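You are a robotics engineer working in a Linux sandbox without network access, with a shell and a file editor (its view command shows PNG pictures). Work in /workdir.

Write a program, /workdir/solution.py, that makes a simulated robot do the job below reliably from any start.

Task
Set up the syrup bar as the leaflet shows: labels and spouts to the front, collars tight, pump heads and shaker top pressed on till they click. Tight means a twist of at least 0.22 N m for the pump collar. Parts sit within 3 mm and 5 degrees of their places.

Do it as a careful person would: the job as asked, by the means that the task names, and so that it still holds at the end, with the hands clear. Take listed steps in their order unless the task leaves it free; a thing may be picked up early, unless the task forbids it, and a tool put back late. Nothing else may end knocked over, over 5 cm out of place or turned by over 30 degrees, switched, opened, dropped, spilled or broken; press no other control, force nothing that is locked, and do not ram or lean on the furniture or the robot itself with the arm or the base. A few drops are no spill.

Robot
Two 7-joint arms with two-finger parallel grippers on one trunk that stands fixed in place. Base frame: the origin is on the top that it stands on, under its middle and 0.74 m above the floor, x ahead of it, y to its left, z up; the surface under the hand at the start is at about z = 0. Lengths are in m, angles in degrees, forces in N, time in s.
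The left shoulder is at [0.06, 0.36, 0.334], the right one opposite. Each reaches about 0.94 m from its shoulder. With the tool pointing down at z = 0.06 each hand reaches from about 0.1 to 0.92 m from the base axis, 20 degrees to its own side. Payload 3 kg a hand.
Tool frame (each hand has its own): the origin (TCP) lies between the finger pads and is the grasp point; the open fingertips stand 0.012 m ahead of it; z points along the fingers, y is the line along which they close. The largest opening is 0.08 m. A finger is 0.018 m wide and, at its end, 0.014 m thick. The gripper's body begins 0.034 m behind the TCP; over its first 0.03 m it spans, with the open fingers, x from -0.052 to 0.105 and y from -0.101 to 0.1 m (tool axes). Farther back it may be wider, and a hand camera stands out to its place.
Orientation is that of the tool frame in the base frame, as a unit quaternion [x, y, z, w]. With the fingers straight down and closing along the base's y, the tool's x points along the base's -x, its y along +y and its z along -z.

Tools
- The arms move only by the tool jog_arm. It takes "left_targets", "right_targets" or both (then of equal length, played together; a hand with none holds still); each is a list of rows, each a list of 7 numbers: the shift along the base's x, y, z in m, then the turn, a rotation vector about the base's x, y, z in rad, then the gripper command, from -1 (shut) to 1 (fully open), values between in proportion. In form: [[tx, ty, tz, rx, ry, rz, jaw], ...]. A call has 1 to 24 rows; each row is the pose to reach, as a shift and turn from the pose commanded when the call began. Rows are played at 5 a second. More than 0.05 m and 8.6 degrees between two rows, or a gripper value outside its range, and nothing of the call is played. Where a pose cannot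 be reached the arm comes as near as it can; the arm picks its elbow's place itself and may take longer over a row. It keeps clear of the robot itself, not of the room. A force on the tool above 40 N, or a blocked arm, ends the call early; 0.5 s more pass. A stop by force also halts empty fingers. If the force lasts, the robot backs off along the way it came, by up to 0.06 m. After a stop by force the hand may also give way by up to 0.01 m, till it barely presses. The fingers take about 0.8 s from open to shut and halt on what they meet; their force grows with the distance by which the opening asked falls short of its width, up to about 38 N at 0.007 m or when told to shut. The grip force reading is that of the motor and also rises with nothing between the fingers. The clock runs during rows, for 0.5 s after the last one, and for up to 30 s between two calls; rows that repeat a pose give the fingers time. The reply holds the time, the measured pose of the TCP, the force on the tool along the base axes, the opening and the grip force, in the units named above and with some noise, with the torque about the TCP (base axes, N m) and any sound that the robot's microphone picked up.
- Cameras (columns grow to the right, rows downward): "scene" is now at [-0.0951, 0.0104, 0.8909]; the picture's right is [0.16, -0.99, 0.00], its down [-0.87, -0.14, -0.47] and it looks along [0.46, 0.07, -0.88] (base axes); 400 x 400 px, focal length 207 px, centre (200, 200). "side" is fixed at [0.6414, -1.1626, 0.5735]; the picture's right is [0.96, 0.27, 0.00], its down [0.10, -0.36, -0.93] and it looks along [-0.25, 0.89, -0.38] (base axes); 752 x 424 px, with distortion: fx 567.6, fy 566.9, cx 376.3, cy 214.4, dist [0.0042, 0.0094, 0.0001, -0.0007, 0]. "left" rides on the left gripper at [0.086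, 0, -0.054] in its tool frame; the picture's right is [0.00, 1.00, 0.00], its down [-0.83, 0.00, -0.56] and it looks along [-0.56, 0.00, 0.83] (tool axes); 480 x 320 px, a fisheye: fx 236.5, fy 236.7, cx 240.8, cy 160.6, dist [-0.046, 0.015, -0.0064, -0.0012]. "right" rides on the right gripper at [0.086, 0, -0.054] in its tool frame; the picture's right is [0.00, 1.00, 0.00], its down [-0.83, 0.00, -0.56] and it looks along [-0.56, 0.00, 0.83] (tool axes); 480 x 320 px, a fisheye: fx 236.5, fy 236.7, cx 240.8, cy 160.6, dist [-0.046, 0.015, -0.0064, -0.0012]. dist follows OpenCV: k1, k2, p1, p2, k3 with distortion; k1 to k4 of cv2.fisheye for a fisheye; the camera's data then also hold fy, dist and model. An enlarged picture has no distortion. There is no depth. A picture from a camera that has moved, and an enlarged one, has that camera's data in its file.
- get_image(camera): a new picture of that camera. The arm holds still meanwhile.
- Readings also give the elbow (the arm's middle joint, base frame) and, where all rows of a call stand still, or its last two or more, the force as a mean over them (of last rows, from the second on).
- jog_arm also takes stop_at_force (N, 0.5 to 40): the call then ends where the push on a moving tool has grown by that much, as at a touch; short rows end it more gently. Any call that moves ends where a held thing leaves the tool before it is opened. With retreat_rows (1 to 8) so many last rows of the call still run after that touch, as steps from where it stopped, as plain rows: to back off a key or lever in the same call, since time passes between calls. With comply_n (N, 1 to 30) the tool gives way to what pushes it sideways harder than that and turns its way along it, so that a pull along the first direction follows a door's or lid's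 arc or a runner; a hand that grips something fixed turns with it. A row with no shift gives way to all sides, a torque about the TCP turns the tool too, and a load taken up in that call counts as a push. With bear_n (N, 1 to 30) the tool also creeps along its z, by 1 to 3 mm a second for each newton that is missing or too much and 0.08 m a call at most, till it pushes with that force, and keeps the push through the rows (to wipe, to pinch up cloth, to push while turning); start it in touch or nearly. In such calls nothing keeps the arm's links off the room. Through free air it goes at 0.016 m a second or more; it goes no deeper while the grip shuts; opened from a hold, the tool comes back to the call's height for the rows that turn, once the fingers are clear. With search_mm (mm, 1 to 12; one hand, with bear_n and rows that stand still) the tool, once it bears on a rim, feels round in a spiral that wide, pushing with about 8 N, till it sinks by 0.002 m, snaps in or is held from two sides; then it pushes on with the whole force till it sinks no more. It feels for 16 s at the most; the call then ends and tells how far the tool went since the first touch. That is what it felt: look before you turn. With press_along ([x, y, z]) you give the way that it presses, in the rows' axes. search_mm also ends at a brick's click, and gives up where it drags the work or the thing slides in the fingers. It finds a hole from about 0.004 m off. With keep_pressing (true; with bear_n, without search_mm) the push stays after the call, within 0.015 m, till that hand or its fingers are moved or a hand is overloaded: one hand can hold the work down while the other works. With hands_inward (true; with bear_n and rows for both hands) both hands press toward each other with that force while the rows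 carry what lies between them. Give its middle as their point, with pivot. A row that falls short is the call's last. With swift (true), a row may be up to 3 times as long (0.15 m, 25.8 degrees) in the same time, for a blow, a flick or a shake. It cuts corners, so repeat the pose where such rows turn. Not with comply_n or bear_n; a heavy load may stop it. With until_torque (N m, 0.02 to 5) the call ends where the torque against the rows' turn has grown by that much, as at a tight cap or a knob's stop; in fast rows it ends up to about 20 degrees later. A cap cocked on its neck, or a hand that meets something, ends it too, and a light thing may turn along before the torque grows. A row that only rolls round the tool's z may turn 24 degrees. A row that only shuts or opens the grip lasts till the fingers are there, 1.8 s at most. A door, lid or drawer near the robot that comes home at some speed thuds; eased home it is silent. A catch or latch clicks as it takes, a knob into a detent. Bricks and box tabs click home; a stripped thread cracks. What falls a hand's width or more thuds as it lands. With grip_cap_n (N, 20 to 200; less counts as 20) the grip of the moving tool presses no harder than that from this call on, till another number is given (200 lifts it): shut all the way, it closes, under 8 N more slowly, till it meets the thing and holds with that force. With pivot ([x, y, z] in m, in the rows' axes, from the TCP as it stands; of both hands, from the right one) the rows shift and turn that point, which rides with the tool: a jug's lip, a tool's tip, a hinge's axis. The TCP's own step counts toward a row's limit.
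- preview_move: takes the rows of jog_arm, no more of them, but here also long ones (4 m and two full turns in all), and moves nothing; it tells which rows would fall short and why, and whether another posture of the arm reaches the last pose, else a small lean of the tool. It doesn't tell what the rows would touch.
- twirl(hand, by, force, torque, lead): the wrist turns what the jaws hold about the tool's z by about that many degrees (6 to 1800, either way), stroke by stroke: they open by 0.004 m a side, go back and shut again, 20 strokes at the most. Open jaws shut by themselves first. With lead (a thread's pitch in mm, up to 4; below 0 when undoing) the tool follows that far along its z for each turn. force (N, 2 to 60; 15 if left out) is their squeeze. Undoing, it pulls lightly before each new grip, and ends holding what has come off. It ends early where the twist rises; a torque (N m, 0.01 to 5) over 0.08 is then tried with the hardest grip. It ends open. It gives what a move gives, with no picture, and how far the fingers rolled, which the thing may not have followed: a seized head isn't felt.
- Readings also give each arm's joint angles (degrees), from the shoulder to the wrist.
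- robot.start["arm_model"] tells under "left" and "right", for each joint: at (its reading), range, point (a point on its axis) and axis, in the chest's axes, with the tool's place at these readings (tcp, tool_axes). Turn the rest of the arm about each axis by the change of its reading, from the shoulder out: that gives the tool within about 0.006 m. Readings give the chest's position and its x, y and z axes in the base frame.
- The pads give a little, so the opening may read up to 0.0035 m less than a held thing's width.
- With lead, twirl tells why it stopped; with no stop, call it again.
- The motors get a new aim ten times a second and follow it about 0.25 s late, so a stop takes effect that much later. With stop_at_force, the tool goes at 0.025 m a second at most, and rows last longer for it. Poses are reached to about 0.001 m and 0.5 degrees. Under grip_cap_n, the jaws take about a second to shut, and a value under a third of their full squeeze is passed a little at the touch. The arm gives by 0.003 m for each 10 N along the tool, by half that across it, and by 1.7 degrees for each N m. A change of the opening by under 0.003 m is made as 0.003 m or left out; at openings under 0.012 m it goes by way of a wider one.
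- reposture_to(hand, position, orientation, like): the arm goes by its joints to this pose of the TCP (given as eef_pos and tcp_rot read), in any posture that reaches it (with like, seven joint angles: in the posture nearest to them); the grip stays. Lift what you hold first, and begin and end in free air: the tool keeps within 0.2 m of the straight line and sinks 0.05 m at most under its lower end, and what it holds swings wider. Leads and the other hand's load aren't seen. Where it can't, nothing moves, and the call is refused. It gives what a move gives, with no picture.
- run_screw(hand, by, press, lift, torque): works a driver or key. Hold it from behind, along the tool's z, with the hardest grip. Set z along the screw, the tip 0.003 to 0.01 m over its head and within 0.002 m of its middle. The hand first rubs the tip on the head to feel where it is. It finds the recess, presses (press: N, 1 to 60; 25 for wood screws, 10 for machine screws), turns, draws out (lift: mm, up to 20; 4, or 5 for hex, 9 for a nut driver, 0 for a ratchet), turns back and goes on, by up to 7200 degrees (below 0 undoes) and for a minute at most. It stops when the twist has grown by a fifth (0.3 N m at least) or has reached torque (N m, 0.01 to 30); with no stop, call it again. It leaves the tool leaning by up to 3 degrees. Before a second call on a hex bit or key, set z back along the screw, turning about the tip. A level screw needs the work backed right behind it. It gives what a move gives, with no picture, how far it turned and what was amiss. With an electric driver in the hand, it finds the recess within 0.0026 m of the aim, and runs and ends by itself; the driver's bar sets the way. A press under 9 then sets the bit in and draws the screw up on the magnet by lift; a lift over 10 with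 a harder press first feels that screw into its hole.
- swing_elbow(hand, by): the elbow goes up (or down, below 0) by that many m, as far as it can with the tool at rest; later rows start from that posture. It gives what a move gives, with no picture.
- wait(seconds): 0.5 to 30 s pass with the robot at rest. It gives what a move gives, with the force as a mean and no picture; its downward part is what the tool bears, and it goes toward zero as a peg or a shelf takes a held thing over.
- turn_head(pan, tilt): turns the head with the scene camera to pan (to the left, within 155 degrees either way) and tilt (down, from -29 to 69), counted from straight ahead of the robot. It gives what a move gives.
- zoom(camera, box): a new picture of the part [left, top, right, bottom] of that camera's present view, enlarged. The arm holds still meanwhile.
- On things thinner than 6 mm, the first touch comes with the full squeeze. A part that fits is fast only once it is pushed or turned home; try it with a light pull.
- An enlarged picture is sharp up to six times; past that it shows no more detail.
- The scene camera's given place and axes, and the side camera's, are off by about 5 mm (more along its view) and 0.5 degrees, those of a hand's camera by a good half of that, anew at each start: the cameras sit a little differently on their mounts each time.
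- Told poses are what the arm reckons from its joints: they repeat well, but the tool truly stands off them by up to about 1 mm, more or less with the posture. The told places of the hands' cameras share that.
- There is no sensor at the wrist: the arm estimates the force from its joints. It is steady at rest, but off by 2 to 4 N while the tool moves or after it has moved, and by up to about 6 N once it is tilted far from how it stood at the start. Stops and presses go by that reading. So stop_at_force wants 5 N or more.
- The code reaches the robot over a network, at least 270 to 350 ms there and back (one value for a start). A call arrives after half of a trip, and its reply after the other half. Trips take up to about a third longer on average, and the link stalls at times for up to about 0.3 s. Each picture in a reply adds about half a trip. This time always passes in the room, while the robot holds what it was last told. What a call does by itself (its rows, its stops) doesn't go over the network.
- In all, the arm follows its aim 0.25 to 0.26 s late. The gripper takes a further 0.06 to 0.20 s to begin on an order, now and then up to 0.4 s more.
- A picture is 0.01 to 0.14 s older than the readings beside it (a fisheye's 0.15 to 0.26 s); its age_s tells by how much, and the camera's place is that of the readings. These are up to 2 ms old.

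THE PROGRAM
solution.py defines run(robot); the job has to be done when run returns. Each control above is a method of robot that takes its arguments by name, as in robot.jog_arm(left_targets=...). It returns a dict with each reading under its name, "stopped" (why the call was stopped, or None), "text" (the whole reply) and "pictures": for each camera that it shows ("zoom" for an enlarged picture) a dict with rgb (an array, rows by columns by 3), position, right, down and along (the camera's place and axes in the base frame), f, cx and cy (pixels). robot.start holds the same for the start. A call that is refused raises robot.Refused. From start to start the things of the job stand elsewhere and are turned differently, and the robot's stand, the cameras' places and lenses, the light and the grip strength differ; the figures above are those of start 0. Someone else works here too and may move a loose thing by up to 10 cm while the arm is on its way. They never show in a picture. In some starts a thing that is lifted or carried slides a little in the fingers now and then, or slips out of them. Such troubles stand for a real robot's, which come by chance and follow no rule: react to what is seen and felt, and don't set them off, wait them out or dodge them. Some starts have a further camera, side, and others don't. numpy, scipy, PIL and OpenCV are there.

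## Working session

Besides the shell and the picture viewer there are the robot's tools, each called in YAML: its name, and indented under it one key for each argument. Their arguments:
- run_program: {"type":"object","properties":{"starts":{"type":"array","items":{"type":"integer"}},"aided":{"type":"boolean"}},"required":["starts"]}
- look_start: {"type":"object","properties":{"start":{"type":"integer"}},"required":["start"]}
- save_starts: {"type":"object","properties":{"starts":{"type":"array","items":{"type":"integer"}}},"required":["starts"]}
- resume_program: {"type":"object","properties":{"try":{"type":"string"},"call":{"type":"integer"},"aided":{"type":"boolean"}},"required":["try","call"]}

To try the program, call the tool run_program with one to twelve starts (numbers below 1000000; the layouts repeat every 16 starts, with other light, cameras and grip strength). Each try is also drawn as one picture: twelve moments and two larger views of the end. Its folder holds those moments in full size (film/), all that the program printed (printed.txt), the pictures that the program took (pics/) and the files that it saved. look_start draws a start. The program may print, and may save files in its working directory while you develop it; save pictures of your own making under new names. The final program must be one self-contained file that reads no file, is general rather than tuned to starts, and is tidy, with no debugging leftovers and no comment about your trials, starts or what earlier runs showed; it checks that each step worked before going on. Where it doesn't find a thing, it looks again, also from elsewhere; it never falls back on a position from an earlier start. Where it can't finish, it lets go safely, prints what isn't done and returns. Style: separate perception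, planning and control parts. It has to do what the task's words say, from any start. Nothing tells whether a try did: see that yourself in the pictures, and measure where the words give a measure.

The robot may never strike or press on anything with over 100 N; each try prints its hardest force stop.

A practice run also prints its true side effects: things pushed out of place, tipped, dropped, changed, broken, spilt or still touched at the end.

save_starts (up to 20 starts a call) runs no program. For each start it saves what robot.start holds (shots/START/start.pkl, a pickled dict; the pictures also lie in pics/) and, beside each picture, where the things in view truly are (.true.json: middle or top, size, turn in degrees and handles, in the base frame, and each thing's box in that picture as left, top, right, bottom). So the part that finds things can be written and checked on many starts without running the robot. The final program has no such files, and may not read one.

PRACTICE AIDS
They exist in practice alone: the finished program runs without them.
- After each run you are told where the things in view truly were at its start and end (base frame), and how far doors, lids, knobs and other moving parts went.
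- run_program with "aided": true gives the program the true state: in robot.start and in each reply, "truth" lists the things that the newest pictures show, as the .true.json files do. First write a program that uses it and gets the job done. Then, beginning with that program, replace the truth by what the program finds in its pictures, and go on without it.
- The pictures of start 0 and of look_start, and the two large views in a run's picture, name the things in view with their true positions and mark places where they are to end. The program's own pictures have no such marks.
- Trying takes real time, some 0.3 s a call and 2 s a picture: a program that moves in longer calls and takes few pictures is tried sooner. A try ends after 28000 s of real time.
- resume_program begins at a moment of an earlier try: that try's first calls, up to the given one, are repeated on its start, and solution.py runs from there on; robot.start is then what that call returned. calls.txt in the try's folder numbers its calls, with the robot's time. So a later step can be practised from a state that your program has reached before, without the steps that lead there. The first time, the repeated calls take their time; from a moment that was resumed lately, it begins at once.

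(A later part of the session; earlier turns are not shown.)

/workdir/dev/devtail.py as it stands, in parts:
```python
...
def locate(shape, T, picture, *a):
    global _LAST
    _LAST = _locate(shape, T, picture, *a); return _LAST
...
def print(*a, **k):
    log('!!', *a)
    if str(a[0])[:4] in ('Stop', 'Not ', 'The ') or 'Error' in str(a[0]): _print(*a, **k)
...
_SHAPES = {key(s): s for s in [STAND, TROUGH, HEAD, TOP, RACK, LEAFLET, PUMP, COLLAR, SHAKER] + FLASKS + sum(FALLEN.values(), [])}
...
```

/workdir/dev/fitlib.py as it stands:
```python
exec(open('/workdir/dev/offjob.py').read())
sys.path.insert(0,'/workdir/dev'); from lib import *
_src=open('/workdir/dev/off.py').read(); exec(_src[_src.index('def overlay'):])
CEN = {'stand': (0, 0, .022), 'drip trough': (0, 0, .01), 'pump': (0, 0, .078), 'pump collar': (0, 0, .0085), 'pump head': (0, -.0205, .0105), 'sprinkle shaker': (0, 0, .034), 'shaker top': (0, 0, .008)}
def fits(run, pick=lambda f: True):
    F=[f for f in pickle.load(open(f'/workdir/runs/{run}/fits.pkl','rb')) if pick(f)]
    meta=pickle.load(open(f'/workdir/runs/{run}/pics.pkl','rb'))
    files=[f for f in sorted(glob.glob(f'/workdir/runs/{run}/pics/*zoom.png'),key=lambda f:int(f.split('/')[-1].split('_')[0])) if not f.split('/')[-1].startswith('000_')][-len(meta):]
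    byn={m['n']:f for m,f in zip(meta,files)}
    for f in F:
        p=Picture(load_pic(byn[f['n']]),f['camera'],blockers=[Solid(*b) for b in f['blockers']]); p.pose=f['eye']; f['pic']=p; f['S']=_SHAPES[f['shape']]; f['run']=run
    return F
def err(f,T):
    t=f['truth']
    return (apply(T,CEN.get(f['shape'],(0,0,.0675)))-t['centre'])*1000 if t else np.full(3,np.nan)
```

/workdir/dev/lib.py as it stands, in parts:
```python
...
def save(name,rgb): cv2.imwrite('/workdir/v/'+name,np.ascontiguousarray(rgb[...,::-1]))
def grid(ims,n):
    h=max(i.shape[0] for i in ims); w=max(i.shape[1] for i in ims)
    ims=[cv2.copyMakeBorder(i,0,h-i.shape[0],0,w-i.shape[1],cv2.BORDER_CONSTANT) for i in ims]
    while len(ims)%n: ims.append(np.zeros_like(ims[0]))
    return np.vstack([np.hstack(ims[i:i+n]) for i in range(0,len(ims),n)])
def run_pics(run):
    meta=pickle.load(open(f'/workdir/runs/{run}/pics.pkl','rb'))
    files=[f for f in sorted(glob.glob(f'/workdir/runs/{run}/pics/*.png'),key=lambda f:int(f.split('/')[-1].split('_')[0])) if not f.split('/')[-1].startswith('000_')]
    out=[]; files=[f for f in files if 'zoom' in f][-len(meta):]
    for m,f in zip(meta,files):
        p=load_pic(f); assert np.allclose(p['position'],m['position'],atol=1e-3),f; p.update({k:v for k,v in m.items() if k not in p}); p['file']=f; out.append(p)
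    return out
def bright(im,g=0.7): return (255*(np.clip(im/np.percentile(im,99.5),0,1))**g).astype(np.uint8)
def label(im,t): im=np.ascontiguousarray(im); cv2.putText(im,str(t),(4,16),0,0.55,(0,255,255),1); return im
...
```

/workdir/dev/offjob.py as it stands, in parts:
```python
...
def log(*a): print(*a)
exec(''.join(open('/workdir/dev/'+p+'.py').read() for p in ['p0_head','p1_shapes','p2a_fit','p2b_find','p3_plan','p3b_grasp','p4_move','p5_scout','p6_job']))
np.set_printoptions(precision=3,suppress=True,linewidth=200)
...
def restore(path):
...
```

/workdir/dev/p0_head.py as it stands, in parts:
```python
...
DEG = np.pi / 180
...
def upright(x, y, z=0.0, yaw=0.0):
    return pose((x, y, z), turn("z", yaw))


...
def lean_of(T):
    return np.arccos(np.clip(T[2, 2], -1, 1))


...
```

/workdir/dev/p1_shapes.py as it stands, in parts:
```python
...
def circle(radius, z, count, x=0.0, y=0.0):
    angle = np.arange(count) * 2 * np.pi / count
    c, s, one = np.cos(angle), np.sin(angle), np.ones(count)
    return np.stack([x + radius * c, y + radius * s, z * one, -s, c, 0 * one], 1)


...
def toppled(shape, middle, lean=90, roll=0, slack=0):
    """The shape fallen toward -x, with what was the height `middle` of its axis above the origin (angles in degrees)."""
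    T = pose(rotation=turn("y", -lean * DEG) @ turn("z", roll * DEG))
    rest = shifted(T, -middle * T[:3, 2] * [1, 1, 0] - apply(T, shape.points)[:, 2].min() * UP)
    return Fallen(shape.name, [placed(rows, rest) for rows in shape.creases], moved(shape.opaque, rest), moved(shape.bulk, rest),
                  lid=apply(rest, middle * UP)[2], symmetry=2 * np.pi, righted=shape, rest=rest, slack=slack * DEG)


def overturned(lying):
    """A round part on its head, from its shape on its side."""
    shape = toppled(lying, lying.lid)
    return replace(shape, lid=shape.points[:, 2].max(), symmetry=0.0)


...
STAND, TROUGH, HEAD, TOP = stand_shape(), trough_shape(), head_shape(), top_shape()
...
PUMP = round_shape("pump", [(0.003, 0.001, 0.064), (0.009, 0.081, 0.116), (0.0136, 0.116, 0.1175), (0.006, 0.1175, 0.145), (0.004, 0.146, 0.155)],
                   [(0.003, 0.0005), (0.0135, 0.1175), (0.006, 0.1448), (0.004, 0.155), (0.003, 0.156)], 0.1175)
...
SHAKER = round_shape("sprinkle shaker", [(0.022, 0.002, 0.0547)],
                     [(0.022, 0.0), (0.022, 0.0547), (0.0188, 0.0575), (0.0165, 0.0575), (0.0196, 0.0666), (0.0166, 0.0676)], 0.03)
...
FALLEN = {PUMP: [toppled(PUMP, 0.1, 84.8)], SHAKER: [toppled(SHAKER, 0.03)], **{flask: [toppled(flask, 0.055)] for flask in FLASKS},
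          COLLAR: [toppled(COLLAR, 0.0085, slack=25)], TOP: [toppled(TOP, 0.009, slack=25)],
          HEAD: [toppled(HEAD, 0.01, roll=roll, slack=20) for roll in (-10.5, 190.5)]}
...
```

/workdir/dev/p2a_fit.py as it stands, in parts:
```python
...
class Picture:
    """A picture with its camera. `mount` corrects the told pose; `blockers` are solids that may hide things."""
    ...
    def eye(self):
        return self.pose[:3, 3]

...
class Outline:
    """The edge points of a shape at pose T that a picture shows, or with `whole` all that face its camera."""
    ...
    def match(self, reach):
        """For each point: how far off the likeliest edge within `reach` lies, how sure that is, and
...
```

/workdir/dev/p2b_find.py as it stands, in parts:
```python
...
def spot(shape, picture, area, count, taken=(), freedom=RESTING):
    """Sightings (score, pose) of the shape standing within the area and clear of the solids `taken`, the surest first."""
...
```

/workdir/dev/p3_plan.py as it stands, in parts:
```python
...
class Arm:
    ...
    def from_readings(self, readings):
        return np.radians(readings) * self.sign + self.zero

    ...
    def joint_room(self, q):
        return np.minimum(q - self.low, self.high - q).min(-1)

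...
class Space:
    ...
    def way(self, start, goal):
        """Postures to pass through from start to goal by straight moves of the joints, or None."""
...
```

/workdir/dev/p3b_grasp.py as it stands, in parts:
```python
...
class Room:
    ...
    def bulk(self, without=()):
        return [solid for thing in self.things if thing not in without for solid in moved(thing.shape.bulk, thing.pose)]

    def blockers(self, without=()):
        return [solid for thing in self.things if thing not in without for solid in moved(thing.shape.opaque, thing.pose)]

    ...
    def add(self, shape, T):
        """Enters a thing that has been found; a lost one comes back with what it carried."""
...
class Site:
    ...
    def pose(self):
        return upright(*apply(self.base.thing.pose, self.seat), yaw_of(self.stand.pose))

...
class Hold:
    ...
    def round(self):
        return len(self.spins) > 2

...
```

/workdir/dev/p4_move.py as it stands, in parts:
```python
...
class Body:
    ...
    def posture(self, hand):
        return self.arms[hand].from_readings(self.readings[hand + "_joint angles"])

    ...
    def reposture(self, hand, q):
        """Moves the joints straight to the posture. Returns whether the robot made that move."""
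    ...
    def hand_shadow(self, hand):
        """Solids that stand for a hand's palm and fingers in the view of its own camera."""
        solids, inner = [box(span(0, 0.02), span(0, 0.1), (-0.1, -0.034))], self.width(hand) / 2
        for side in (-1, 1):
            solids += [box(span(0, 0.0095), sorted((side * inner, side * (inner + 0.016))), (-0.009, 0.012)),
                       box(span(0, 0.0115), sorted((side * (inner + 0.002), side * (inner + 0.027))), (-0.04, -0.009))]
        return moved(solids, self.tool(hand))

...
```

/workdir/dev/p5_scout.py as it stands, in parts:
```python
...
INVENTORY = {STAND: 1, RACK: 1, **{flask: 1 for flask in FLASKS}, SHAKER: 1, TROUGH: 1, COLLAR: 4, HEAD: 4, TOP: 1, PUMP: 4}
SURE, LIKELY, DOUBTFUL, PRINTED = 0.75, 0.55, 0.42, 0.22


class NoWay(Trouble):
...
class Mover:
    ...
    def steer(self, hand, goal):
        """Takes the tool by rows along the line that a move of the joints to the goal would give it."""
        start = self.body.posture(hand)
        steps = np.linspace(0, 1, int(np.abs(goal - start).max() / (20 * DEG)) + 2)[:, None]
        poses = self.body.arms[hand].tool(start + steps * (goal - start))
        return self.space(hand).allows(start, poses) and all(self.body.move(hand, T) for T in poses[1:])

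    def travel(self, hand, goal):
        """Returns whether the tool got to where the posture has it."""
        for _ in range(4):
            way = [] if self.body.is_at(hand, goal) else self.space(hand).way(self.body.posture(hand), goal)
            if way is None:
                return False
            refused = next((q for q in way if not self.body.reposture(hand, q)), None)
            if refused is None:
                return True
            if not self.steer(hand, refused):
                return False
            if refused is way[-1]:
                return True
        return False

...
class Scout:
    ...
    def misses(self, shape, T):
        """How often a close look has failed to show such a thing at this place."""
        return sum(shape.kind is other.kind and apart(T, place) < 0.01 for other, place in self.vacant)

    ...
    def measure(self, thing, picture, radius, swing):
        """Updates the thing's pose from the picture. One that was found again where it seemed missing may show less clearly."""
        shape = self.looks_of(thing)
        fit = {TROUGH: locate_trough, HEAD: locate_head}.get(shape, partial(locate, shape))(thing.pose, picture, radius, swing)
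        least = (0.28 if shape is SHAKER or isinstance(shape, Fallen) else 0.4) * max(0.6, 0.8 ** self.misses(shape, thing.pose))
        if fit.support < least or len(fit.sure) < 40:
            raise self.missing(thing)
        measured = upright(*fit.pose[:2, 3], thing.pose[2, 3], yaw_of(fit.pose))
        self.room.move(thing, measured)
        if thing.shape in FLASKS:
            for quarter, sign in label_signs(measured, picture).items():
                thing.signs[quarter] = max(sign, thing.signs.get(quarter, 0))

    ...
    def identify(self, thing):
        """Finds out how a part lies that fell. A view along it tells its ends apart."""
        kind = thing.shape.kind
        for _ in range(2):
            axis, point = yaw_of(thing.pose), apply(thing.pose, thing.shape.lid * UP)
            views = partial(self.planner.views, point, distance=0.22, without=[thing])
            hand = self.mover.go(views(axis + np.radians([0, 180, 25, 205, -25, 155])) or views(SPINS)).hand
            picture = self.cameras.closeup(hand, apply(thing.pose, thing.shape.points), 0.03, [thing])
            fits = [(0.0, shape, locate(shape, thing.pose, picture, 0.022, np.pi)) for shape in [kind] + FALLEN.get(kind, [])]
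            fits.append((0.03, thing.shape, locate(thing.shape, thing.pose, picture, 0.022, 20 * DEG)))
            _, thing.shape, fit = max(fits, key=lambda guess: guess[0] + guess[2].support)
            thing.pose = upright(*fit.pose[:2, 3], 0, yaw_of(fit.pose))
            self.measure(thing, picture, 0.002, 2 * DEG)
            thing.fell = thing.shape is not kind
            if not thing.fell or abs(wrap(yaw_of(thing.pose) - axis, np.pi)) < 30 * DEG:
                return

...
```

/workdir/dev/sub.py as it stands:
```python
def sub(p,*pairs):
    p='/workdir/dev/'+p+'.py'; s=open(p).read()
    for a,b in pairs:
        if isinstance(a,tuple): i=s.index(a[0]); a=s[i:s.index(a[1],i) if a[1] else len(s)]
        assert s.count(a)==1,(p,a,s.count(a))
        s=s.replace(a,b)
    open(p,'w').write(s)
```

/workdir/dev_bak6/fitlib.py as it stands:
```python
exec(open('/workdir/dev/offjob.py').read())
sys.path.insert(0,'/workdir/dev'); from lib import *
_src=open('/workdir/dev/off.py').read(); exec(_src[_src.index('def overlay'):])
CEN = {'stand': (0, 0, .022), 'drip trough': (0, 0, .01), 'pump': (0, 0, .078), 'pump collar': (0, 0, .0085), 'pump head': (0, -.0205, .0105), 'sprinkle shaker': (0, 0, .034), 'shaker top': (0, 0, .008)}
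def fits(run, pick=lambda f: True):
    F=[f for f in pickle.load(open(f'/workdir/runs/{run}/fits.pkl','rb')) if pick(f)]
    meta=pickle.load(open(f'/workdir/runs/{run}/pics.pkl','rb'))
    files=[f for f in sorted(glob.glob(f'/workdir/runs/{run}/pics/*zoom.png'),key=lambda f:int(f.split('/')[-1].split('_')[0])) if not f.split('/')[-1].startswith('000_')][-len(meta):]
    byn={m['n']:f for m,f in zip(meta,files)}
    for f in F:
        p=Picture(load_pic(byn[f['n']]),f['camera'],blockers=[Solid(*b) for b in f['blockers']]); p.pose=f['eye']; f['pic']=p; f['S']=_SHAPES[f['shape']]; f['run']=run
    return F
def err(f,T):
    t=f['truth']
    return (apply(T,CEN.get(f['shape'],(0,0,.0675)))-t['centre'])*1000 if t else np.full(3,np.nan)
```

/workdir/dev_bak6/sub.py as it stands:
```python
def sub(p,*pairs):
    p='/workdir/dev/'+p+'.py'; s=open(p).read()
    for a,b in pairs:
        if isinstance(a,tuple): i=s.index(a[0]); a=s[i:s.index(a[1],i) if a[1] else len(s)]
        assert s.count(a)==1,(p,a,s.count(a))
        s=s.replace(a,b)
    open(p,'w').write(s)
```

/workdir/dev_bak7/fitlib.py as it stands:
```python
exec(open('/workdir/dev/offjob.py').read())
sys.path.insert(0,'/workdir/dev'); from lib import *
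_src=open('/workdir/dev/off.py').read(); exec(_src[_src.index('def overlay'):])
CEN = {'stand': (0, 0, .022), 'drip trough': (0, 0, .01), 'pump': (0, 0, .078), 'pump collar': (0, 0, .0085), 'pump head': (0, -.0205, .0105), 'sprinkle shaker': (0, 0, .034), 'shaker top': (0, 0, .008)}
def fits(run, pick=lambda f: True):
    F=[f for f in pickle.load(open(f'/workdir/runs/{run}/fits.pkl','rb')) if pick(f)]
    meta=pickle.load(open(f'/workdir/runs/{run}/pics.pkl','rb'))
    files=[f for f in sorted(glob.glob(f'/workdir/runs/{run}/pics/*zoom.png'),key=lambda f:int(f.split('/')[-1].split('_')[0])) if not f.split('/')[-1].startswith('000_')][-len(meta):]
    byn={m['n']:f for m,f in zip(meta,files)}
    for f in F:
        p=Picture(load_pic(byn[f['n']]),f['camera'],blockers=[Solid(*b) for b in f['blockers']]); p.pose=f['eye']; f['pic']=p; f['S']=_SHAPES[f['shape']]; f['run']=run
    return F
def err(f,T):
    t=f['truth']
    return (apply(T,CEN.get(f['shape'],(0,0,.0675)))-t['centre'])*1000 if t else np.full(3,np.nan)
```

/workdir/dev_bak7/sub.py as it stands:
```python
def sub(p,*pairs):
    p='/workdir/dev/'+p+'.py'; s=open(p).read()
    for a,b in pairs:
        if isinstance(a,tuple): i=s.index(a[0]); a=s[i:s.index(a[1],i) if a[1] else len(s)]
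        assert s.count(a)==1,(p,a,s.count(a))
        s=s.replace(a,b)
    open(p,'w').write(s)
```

```bash
cd /workdir; sed -n '1,143p' dev/p3_plan.py | grep -v "^$" | sed -n '4,130p'
```

```text
# Modified Denavit-Hartenberg rows (a, d, cos alpha, sin alpha) of the arm, and the tool on its last link.
LINKS = [(0, 0.333, 1, 0), (0, 0, 0, -1), (0, 0.316, 0, 1), (0.0825, 0, 0, 1), (-0.0825, 0.384, 0, -1),
         (0, 0, 0, 1), (0.088, 0, 0, 1)]
TOOL_ON_WRIST = pose((0, 0, 0.207), turn("z", np.pi))
EASY_POSTURE = np.array([0, 0, 0, -120, 0, 120, 0]) * DEG
STRETCHED = -42 * DEG
JOINT_WEIGHTS = np.array([1.0, 1.5, 1.0, 1.5, 1.0, 1.0, 0.4])
# Balls (link, x, y, z, radius) that cover the right arm; link 8 is the tool. The first ones stay round the shoulder.
SHOULDER_BALLS = 8
ARM_BALLS = np.array([
    (0, 0, 0, 0.05, 0.085), (0, -0.08, 0, 0.04, 0.08),
    (1, 0, -0.065, 0, 0.064), (1, 0, -0.03, -0.05, 0.062), (1, 0, 0, -0.12, 0.06), (1, 0, 0, -0.19, 0.06),
    (2, 0, 0, 0.065, 0.064), (2, 0, -0.05, 0.03, 0.062), (2, 0, -0.12, 0, 0.06), (2, 0, -0.18, 0, 0.06),
    (3, 0, 0, -0.09, 0.06), (3, 0.035, 0.02, -0.045, 0.058), (3, 0.0825, 0.055, 0, 0.057),
    (4, 0, 0, 0.055, 0.057), (4, -0.045, 0.04, 0.025, 0.058), (4, -0.0825, 0.09, 0, 0.06),
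    (5, 0, 0, -0.23, 0.06), (5, 0, 0.03, -0.18, 0.055), (5, 0, 0.07, -0.13, 0.04), (5, 0, 0.085, -0.07, 0.042),
    (5, 0, 0.075, 0, 0.056),
    (6, 0, 0, -0.005, 0.056), (6, 0.088, 0.035, 0, 0.05), (6, 0.088, -0.015, 0, 0.05),
    (7, 0, 0, 0.07, 0.048), (8, 0, -0.058, -0.122, 0.032), (8, 0, 0.058, -0.122, 0.032)])
HAND_BALLS = np.array(
    [(8, 0, y, z, 0.025) for y in np.linspace(-0.079, 0.079, 7) for z in (-0.057, -0.078)]
    + [(8, -0.036, y, z, 0.017) for y in (-0.02, 0, 0.02) for z in (-0.056, -0.08)]
    + [(8, 0.088, 0, -0.056, 0.021), (8, 0.06, 0, -0.075, 0.014), (8, 0.035, 0, -0.09, 0.016)])
FINGER_BALLS = np.array([(8, 0, 0.007, 0.003, 0.01), (8, 0, 0.01, -0.011, 0.011), (8, 0, 0.013, -0.026, 0.013)])
ARM_MARGIN, HAND_MARGIN, POST_MARGIN, JOINT_MARGIN = 0.008, 0.002, 0.01, 4 * DEG
WIDE_BERTH, NARROW_BERTH = 0.035, 0.015
HEAD_POST = [cylinder(0.058, (0, 0.09)), box((-0.115, 0.075), (-0.03, 0.03), (0.085, 0.12)),
             Solid(pose((-0.095, 0, 0.39), turn("y", -17.5 * DEG)), (0, 0, 0.3), 0.028),
             Solid(pose((-0.15, 0, 0.8), turn("y", 10 * DEG)), (0, 0, 0.18), 0.07)]
def link_pose(i, angle):
    a, d, ca, sa = LINKS[i]
    c, s = np.cos(angle), np.sin(angle)
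    T = np.zeros(np.shape(angle) + (4, 4))
    T[..., 0, 0], T[..., 0, 1], T[..., 0, 3] = c, -s, a
    T[..., 1, 0], T[..., 1, 1], T[..., 1, 2], T[..., 1, 3] = s * ca, c * ca, -sa, -d * sa
    T[..., 2, 0], T[..., 2, 1], T[..., 2, 2], T[..., 2, 3] = s * sa, c * sa, ca, d * ca
    T[..., 3, 3] = 1
    return T
class Arm:
    """Kinematics of one arm; the left one is the mirror image of the right. Postures are rows of seven angles in the
    convention of LINKS."""
    def __init__(self, hand, model):
        side = -1 if hand == "left" else 1
        self.hand = hand
        self.sign = np.array([side, 1, side, -1, side, -1, side])
        self.mirror = np.array([(1, side, 1)] + [(1, side, 1), (1, 1, side)] * 3 + [(1, side, 1), (1, 1, 1)])
        self.zero = np.array([0, 0, 0, 0, 0, np.pi, 0])
        self.base = pose((*model["point"][0][:2], 0.001))
        self.low, self.high = np.sort(self.from_readings(np.array(model["range"]).T), axis=0)
    def from_readings(self, readings):
        return np.radians(readings) * self.sign + self.zero
    def to_readings(self, q):
        return np.degrees((q - self.zero) * self.sign)
    def frames(self, q):
        chain = [np.broadcast_to(self.base, q.shape[:-1] + (4, 4))]
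        for i in range(7):
            chain.append(chain[-1] @ link_pose(i, q[..., i]))
        return np.stack(chain + [chain[-1] @ TOOL_ON_WRIST], -3)
    def tool(self, q):
        return self.frames(q)[..., 8, :, :]
    @staticmethod
    def jacobian(frames):
        axes = frames[..., 1:8, :3, 2]
        levers = frames[..., 8:, :3, 3] - frames[..., 1:8, :3, 3]
        return np.swapaxes(np.concatenate([np.cross(axes, levers), axes], -1), -1, -2)
    def joint_room(self, q):
        return np.minimum(q - self.low, self.high - q).min(-1)
    def postures(self, T, spacing=14 * DEG):
        """Postures that put the tool at T, in closed form for a sweep of the last joint."""
        q7 = np.linspace(self.low[6], self.high[6], 329)
        wrist = inverse(self.base) @ T @ inverse(TOOL_ON_WRIST) @ np.linalg.inv(link_pose(6, q7))
        shoulder = np.einsum("nji,nj->ni", wrist[:, :3, :3], [0, 0, LINKS[0][1]] - wrist[:, :3, 3])
        offset, upper, fore = LINKS[3][0], LINKS[2][1], LINKS[4][1]
        a, b = np.hypot(offset, upper), np.hypot(offset, fore)
        bend = (a * a + b * b - (shoulder ** 2).sum(1)) / (2 * a * b)
        q4 = np.arccos(np.clip(bend, -1, 1)) - np.pi - np.arctan(offset / upper) - np.arctan(offset / fore)
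        seen = np.linalg.inv(link_pose(3, q4) @ link_pose(4, 0 * q4)) @ [0, 0, -upper, 1]
        slant = seen[:, 2] / np.hypot(shoulder[:, 0], shoulder[:, 1])
        found = []
        for branch in (1, -1):
            q6 = np.arctan2(shoulder[:, 0], shoulder[:, 1]) + branch * np.arccos(np.clip(slant, -1, 1))
            w = np.einsum("nij,nj->ni", link_pose(5, q6)[:, :3, :3], shoulder)
            q5 = np.arctan2(seen[:, 1], seen[:, 0]) - np.arctan2(w[:, 1], w[:, 0])
            R = wrist[:, :3, :3] @ np.swapaxes((link_pose(3, q4) @ link_pose(4, q5) @ link_pose(5, q6))[:, :3, :3], 1, 2)
            for k in (1, -1):
                q = np.stack([np.arctan2(k * R[:, 1, 2], k * R[:, 0, 2]), k * np.arccos(np.clip(R[:, 2, 2], -1, 1)),
                              np.arctan2(k * R[:, 2, 1], -k * R[:, 2, 0]), q4, q5, q6, q7], 1)
                found.append(q[(np.abs(bend) < 1) & (np.abs(slant) < 1)])
        q = (np.concatenate(found) - self.low) % (2 * np.pi) + self.low
        q = q[self.joint_room(q) > JOINT_MARGIN]
        travelled = np.cumsum(np.linalg.norm(np.diff(q, axis=0, prepend=q[:1]), axis=1))
        return q[np.unique(travelled // spacing, return_index=True)[1]]
    def step_to(self, q, T):
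        """One least-motion step of postures q toward the tool pose T, and how far off they were."""
        frames = self.frames(q)
        tool = frames[..., 8, :, :]
        error = np.concatenate([T[..., :3, 3] - tool[..., :3, 3],
                                np.cross(tool[..., :3, :3], T[..., :3, :3], axis=-2).sum(-1) / 2], -1)
        J = self.jacobian(frames)
        Jt = np.swapaxes(J, -1, -2)
        step = (Jt @ np.linalg.solve(J @ Jt + 1e-5 * np.eye(6), error[..., None]))[..., 0]
        return q + step, np.linalg.norm(error * [1, 1, 1, 0.2, 0.2, 0.2], axis=-1)
    def follow(self, q, poses):
        """The postures (steps, n, 7) that straight moves through `poses` lead to, and which ones keep up."""
        trail, keeps_up = [q], np.ones(len(q), bool)
        for A, B in zip(poses, poses[1:]):
            shift, spin = B[:3, 3] - A[:3, 3], rotation_between(A, B)
            count = int(max(np.linalg.norm(shift) / 0.03, np.linalg.norm(spin) / (10 * DEG))) + 1
            for t in np.arange(1, count + 1) / count:
                T = pose(A[:3, 3] + t * shift, Rotation.from_rotvec(t * spin).as_matrix() @ A[:3, :3])
                q, error = self.step_to(self.step_to(q, T)[0], T)
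                keeps_up &= (error < 0.005) & (np.abs(q - trail[-1]).max(-1) < 25 * DEG)
                trail.append(q)
        return np.array(trail), keeps_up
    def balls(self, q, table):
        links = table[:, 0].astype(int)
        frames = self.frames(q)[..., links, :3, :]
        return (frames[..., :3] @ (table[:, 1:4] * self.mirror[links])[..., None])[..., 0] + frames[..., 3]
```

```bash
cd /workdir; export OMP_NUM_THREADS=1; cat > dev/t34.py <<'EOF'
# statistics of repostures: start postures of successes and refusals
exec(open('/workdir/dev/offjob.py').read())
import re,glob
job=restore(sorted(glob.glob('/workdir/runs/031_start117/cp_*.pkl'))[0]); A=job.body.arms
print(np.degrees(A['right'].low),np.degrees(A['right'].high))
OK=[];REF=[]
for f in sorted(glob.glob('/workdir/runs/0[23]*/log.txt')):
    if int(f.split('/')[3][:3])<28: continue
    last={}; seen=set()
    for l in open(f):
        m=re.match(r'#(\d+) reposture_to .* ([lr]) t .* q (\[.*?\]) dq',l)
        if m:
            h={'l':'left','r':'right'}[m[2]]; q=A[h].from_readings(eval(m[3]))
            if h in last: OK.append((f.split('/')[3],m[1],h,*last[h],q))
            last[h]=(q,False); continue
        m=re.match(r'#(\d+) jog_arm .*? ([lr]) d=',l)
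        if m:
            h={'l':'left','r':'right'}[m[2]]
            if h in last: last[h]=(last[h][0],True)
        m=re.match(r'#(\d+) reposture_to \{\} REFUSED (.*) (left|right) (\[.*?\]) (\[.*?\])',l)
        if m and (m[1],m[5]) not in seen and m[3] in last:
            seen.add((m[1],m[5])); REF.append((f.split('/')[3],m[1],m[3],*last[m[3]],A[m[3]].from_readings(eval(m[5]))))
print(len(OK),len(REF))
S=np.degrees([o[3] for o in OK if not o[4]]); print('start max q6',np.sort(S[:,5])[-8:]); 
G=np.degrees([o[5] for o in OK]); print('goal q6>195'); print(G[G[:,5]>195].round())
print('min joint room of starts',np.sort(np.degrees(A['right'].joint_room(np.radians(S))))[:10])
from collections import Counter
print(Counter((r[0],r[1]) for r in REF).most_common(40))
EOF
python3 dev/t34.py
```

```text
[-164.  -99. -164. -174. -164.    1. -209.] [164.  99. 164.  -6. 164. 213. 119.]
0 0Traceback (most recent call last):
  File "/workdir/dev/t34.py", line 24, in <module>
    S=np.degrees([o[3] for o in OK if not o[4]]); print('start max q6',np.sort(S[:,5])[-8:]);
                                                                               ~^^^^^
IndexError: too many indices for array: array is 1-dimensional, but 2 were indexed
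```

```bash
cd /workdir; export OMP_NUM_THREADS=1; sed -i "s/f.split('\/')\[3\]\[:3\])<28/f.split('\/')[3][:3])<28/; s#runs/0\[23\]\*/log#runs/0[23]*/log#" dev/t34.py; python3 - <<'EOF'
s=open('/workdir/dev/t34.py').read()
s=s.replace(r"r'#(\d+) reposture_to .* ([lr]) t .* q (\[.*?\]) dq'",r"r'#(\d+) reposture_to .*?([lr]) +t .* q (\[.*?\]) dq'").replace("A[m[3]].from_readings(eval(m[5]))","A[m[3]].from_readings(np.array(eval(m[5])))")
open('/workdir/dev/t34.py','w').write(s)
EOF
python3 dev/t34.py
```

```text
[-164.  -99. -164. -174. -164.    1. -209.] [164.  99. 164.  -6. 164. 213. 119.]
5755 89
start max q6 [199.6 202.2 202.6 203.  203.7 205.  205.7 205.9]
goal q6>195
[[ -62.    3.   24. -156. -141.  199. -100.]
 [ -56.   22.   28. -156. -127.  199.   20.]
 [ -53.   13.  -12. -159. -113.  208.   16.]
 [ -17.   20.  -45. -146. -142.  204.  -28.]
 [ -12.   21.  -33. -147. -145.  200.  -39.]
 [  -3.   18.  -38. -144. -152.  204.  -35.]
 [ -22.   18.  -48. -149. -144.  203.  -38.]
 [ -10.   22.  -32. -145. -144.  200.  -45.]
 [  12.   10.  -65. -154. -156.  205.   -7.]
 [ -77.   12.    4. -131. -133.  206.   91.]
 [ -81.   24.   34. -156. -122.  196.   23.]
 [ -90.   26.   29. -152. -106.  195.   18.]
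 [ -90.   16.   52. -156. -114.  198.   37.]
 [-110.   56.   83. -156.  109.  198.  -13.]
 [-110.   57.  103. -158.  142.  202.  -35.]
 [ -78.   17.   50. -163. -107.  198.   18.]
 [ -53.    8.   66. -149. -133.  195.   87.]
 [ -56.   23.   29. -156. -129.  200.   22.]
 [ -46.   13.   27. -158. -124.  206.   28.]
 [  18.   10.   -1. -133. -150.  198.  -51.]
 [ -18.   24.   27. -155. -130.  203.   20.]
 [ -16.   25.   24. -152. -132.  204.   21.]
 [ -14.   17.   31. -154. -130.  208.   29.]
 [  -5.   12.  -18. -155.  148.  200.  -44.]
 [ -25.   65.  -59. -100.  -22.  198. -102.]
 [ -26.   86.  -60.  -91.  -11.  201.  -96.]]
min joint room of starts [-86.3 -83.8 -82.7 -80.8 -80.2 -77.7 -75.  -75.  -74.5 -74.5]
[(('031_start117', '190'), 10), (('031_start112', '141'), 6), (('030_start121', '165'), 4), (('030_start121', '187'), 3), (('030_start114', '145'), 2), (('031_start112', '165'), 2), (('031_start127', '359'), 2), (('031_start127', '385'), 2), (('028_start112', '582'), 1), (('028_start112', '584'), 1), (('028_start112', '587'), 1), (('028_start112', '590'), 1), (('028_start112', '593'), 1), (('028_start115', '375'), 1), (('028_start115', '483'), 1), (('028_start115', '484'), 1), (('028_start115', '496'), 1), (('028_start115', '497'), 1), (('028_start125', '306'), 1), (('028_start125', '357'), 1), (('028_start125', '594'), 1), (('028_start126', '503'), 1), (('028_start126', '505'), 1), (('028_start126', '507'), 1), (('028_start126', '509'), 1), (('029_start108', '60'), 1), (('029_start113', '73'), 1), (('029_start113', '191'), 1), (('029_start118', '412'), 1), (('029_start118', '414'), 1), (('029_start118', '417'), 1), (('029_start118', '418'), 1), (('029_start120', '57'), 1), (('030_start112', '121'), 1), (('030_start112', '153'), 1), (('030_start114', '91'), 1), (('030_start117',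 '80'), 1), (('030_start117', '112'), 1), (('030_start117', '175'), 1), (('030_start120', '89'), 1)]
```

```bash
cd /workdir; export OMP_NUM_THREADS=1; python3 - <<'EOF'
s=open('/workdir/dev/t34.py').read()
s=s[:s.index('S=np.degrees')]+'''
def room(h,q): r=np.minimum(q-A[h].low,A[h].high-q); return round(np.degrees(r.min()),1),int(r.argmin())+1
print('ok starts',sorted(room(o[2],o[3]) for o in OK if not o[4])[:25])
print('ok goals',sorted(room(o[2],o[5]) for o in OK)[:25])
print('refused (start, jogged, goal)'); print(sorted(((min(room(r[2],r[3])[0],room(r[2],r[5])[0]),room(r[2],r[3]),r[4],room(r[2],r[5]),r[0][1:3]+'_'+r[0][9:],r[1]) for r in REF if r[0]!='031_start117'))[:14])
for r in REF:
  if r[0] in('031_start112','030_start121') and r[1] in ('141','165'): print(r[0],r[1],r[2],np.degrees(r[3]).round(),r[4],np.degrees(r[5]).round())
'''
open('/workdir/dev/t34.py','w').write(s)
EOF
python3 dev/t34.py | sed 's/np.float64//g'
```

```text
[-164.  -99. -164. -174. -164.    1. -209.] [164.  99. 164.  -6. 164. 213. 119.]
5755 89
ok starts [((3.4), 4), ((3.7), 7), ((4.2), 4), ((4.2), 4), ((4.3), 4), ((4.3), 4), ((4.4), 4), ((4.4), 4), ((4.4), 4), ((4.5), 4), ((4.6), 4), ((4.6), 4), ((4.7), 4), ((4.7), 4), ((4.8), 4), ((4.8), 4), ((4.8), 4), ((4.8), 4), ((4.8), 4), ((4.8), 4), ((4.9), 4), ((5.0), 4), ((5.2), 4), ((5.2), 4), ((5.2), 4)]
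ok goals [((3.4), 4), ((3.7), 7), ((4.2), 4), ((4.2), 4), ((4.3), 4), ((4.3), 4), ((4.3), 4), ((4.4), 4), ((4.4), 4), ((4.4), 4), ((4.5), 4), ((4.6), 4), ((4.6), 4), ((4.7), 4), ((4.7), 4), ((4.7), 4), ((4.8), 4), ((4.8), 4), ((4.8), 4), ((4.8), 4), ((4.8), 4), ((4.8), 4), ((4.8), 6), ((4.9), 4), ((5.0), 4)]
refused (start, jogged, goal)
[((4.0), ((39.6), 4), False, ((4.0), 6), '30_121', '165'), ((4.0), ((39.6), 4), False, ((4.0), 6), '30_121', '165'), ((4.6), ((39.6), 4), False, ((4.6), 6), '30_121', '165'), ((4.8), ((4.8), 6), False, ((29.3), 4), '30_117', '175'), ((6.5), ((6.5), 7), False, ((13.0), 7), '29_113', '73'), ((6.8), ((34.5), 7), False, ((6.8), 4), '31_114', '180'), ((7.3), ((18.2), 4), False, ((7.3), 4), '30_117', '112'), ((7.7), ((7.9), 4), True, ((7.7), 4), '28_115', '496'), ((7.9), ((7.9), 4), True, ((10.0), 4), '28_115', '497'), ((8.0), ((8.0), 4), False, ((13.6), 4), '31_127', '359'), ((8.0), ((8.0), 4), False, ((13.8), 4), '31_127', '359'), ((8.5), ((39.6), 4), False, ((8.5), 6), '30_121', '165'), ((8.6), ((8.6), 4), False, ((10.7), 4), '28_112', '584'), ((8.6), ((8.6), 4), True, ((10.1), 4), '28_112', '587')]
030_start121 165 left [ -21.   -1.  -49. -134.   -2.  134.    2.] False [   6.   13.  -65. -148. -154.  208.   14.]
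030_start121 165 left [ -21.   -1.  -49. -134.   -2.  134.    2.] False [ -85.   11.   59. -147.  160.  209.   -8.]
030_start121 165 left [ -21.   -1.  -49. -134.   -2.  134.    2.] False [ -85.   11.   59. -147.  160.  209.   22.]
030_start121 165 left [ -21.   -1.  -49. -134.   -2.  134.    2.] False [ -97.   12.   60. -152.  155.  204.  -19.]
031_start112 141 right [-102.   21.   37. -154.  -95.  194.   21.] False [ -33.   -2.   -4. -154.   28.  131. -150.]
031_start112 141 right [-102.   21.   37. -154.  -95.  194.   21.] False [ -34.  -14.    4. -156.   16.  117. -160.]
031_start112 141 right [-102.   21.   37. -154.  -95.  194.   21.] False [ -27.   -6.   -5. -162.   34.  137. -150.]
031_start112 141 right [-102.   21.   37. -154.  -95.  194.   21.] False [ -19.   -6.  -13. -163.   32.  137. -149.]
031_start112 141 right [-102.   21.   37. -154.  -95.  194.   21.] False [ -23.  -13.    4. -154.   -8.  116. -194.]
031_start112 141 right [-102.   21.   37. -154.  -95.  194.   21.] False [ -33.  -13.   15. -154.   -6.  116. -196.]
031_start112 165 left [  41.   34. -114. -147.    6.  126.   98.] False [-62.  42.  -5. -98.  -3.  80.  -6.]
031_start112 165 left [  41.   34. -114. -147.    6.  126.   98.] False [-53.  43. -16. -98.   2.  80. -11.]
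```

```bash
cd /workdir; export OMP_NUM_THREADS=1; cat > /tmp/e3.py <<'EOF'
exec(open('/workdir/dev/sub.py').read())
sub('p1_shapes',('TOP: [toppled(TOP, 0.009, slack=25)]','TOP: [toppled(TOP, 0.009, 97, slack=25)]'),
('shape = toppled(lying, lying.lid)','shape = toppled(lying, lying.lid, 180 - lean_of(lying.rest) / DEG)'))
sub('p3_plan',('''np.array(model["range"]).T), axis=0)
''','''np.array(model["range"]).T), axis=0)
        self.high[5] -= WRIST_RESERVE
'''),('STRETCHED = -42 * DEG\n','STRETCHED, WRIST_RESERVE = -42 * DEG, 8 * DEG\n'))
sub('p5_scout',('''            if not self.steer(hand, refused):
                return False
            if refused is way[-1]:
                return True
''','''            if self.steer(hand, refused):
                if refused is way[-1]:
                    return True
            elif not self.body.reposture(hand, (self.body.posture(hand) + refused) / 2):
                return False
'''),
('''        least = (0.28 if shape is SHAKER or isinstance(shape, Fallen) else 0.4) * max(0.6, 0.8 ** self.misses(shape, thing.pose))
''','''        least = LEAST_SUPPORT.get(shape, 0.4) * (1 if thing.fell else max(0.6, 0.8 ** self.misses(shape, thing.pose)))
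'''),
('0.75, 0.55, 0.42, 0.22\n','0.75, 0.55, 0.42, 0.22\nLEAST_SUPPORT = {SHAKER: 0.28, FALLEN[SHAKER][0]: 0.3, FALLEN[PUMP][0]: 0.55}\n'),
('''            fits = [(0.0, shape, locate(shape, thing.pose, picture, 0.022, np.pi)) for shape in [kind] + FALLEN.get(kind, [])]
            fits.append((0.03, thing.shape, locate(thing.shape, thing.pose, picture, 0.022, 20 * DEG)))
''','''            fits = [(0.03 * (shape is thing.shape and not yaw), shape, locate(shape, thing.pose @ upright(0, 0, 0, yaw), picture, 0.025, np.pi / 2))
                    for shape in [kind] + FALLEN[kind] for yaw in (0, np.pi) if yaw < shape.symmetry or not yaw]
'''))
EOF
python3 /tmp/e3.py; cat > dev/t35.py <<'EOF'
# spot a fallen kind in logged wide pictures: t35.py RUN KIND from to x y
exec(open('/workdir/dev/fitlib.py').read())
def pictures(run,a,b):
    cps=sorted((int(p.split('_')[-1][:-4]),p) for p in glob.glob(f'/workdir/runs/{run}/cp_*.pkl'))
    job=restore([p for n,p in cps if n<=a][-1])
    for d in run_pics(run):
        if a<=d['n']<=b and d['camera']!='scene':
            job.body.readings={**job.body.readings,**{k:d[k] for k in d if k[:4] in('left','righ') and k!='right'}}
            p=Picture(d,d['camera'],job.scout.cameras.mounts[d['camera']],job.body.hand_shadow(d['camera'])+job.room.blockers()); p.n=d['n']; yield job,p
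if __name__=='__main__':
  ims=[]
  for arg in sys.argv[2:]:
    run,a,b,x,y=arg.split(':'); kind=_SHAPES[sys.argv[1]]
    for job,p in pictures(run,int(a),int(b)):
        ray=p.pose[:3,:3]@np.r_[(p.size/2-p.centre)/p.focal,1]; pt=p.eye-ray*p.eye[2]/ray[2]
        area=np.column_stack([pt[:2]-.18,pt[:2]+.18]); im=bright(p.rgb).copy(); t0=time.time()
        R=sorted(((sc,T,s) for s in FALLEN[kind] for sc,T in spot(s,p,area,1,job.room.bulk())[:3]),key=lambda r:-r[0])
        print(run[9:],p.n,pt[:2].round(2),[f'{sc:.2f}@{np.linalg.norm(T[:2,3]-(float(x),float(y)))*1000:.0f}' for sc,T,s in R],f'{time.time()-t0:.0f}s')
        for (sc,T,s),col in zip(R[:2],((0,255,0),(255,0,0))):
            for u in Outline(s,T,p).uv: cv2.circle(im,tuple(u.astype(int)),0,col,-1)
        ims.append(label(im,f'{run[9:]} {p.n}'))
  save('a.png',grid(ims[:9],3))
EOF
python3 dev/t35.py pump 031_start120:294:298:.232:.074 031_start127:409:418:.101:.112 031_start117:212:216:.129:.081 031_start112:278:286:.427:.548 031_start114:526:531:.266:.559
```

```text
120 298 [0.29 0.12] ['0.67@91', '0.38@85', '0.34@83'] 14s
127 413 [0.18 0.12] ['0.53@200', '0.40@159', '0.31@157'] 16s
127 415 [0.27 0.28] ['0.47@223', '0.43@250', '0.34@299'] 17sTraceback (most recent call last):
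  File "/workdir/dev/t35.py", line 14, in <module>
    for job,p in pictures(run,int(a),int(b)):
                 ~~~~~~~~^^^^^^^^^^^^^^^^^^^
  File "/workdir/dev/t35.py", line 5, in pictures
    job=restore([p for n,p in cps if n<=a][-1])
  File "<string>", line 13, in restore
KeyError: 'x'
```

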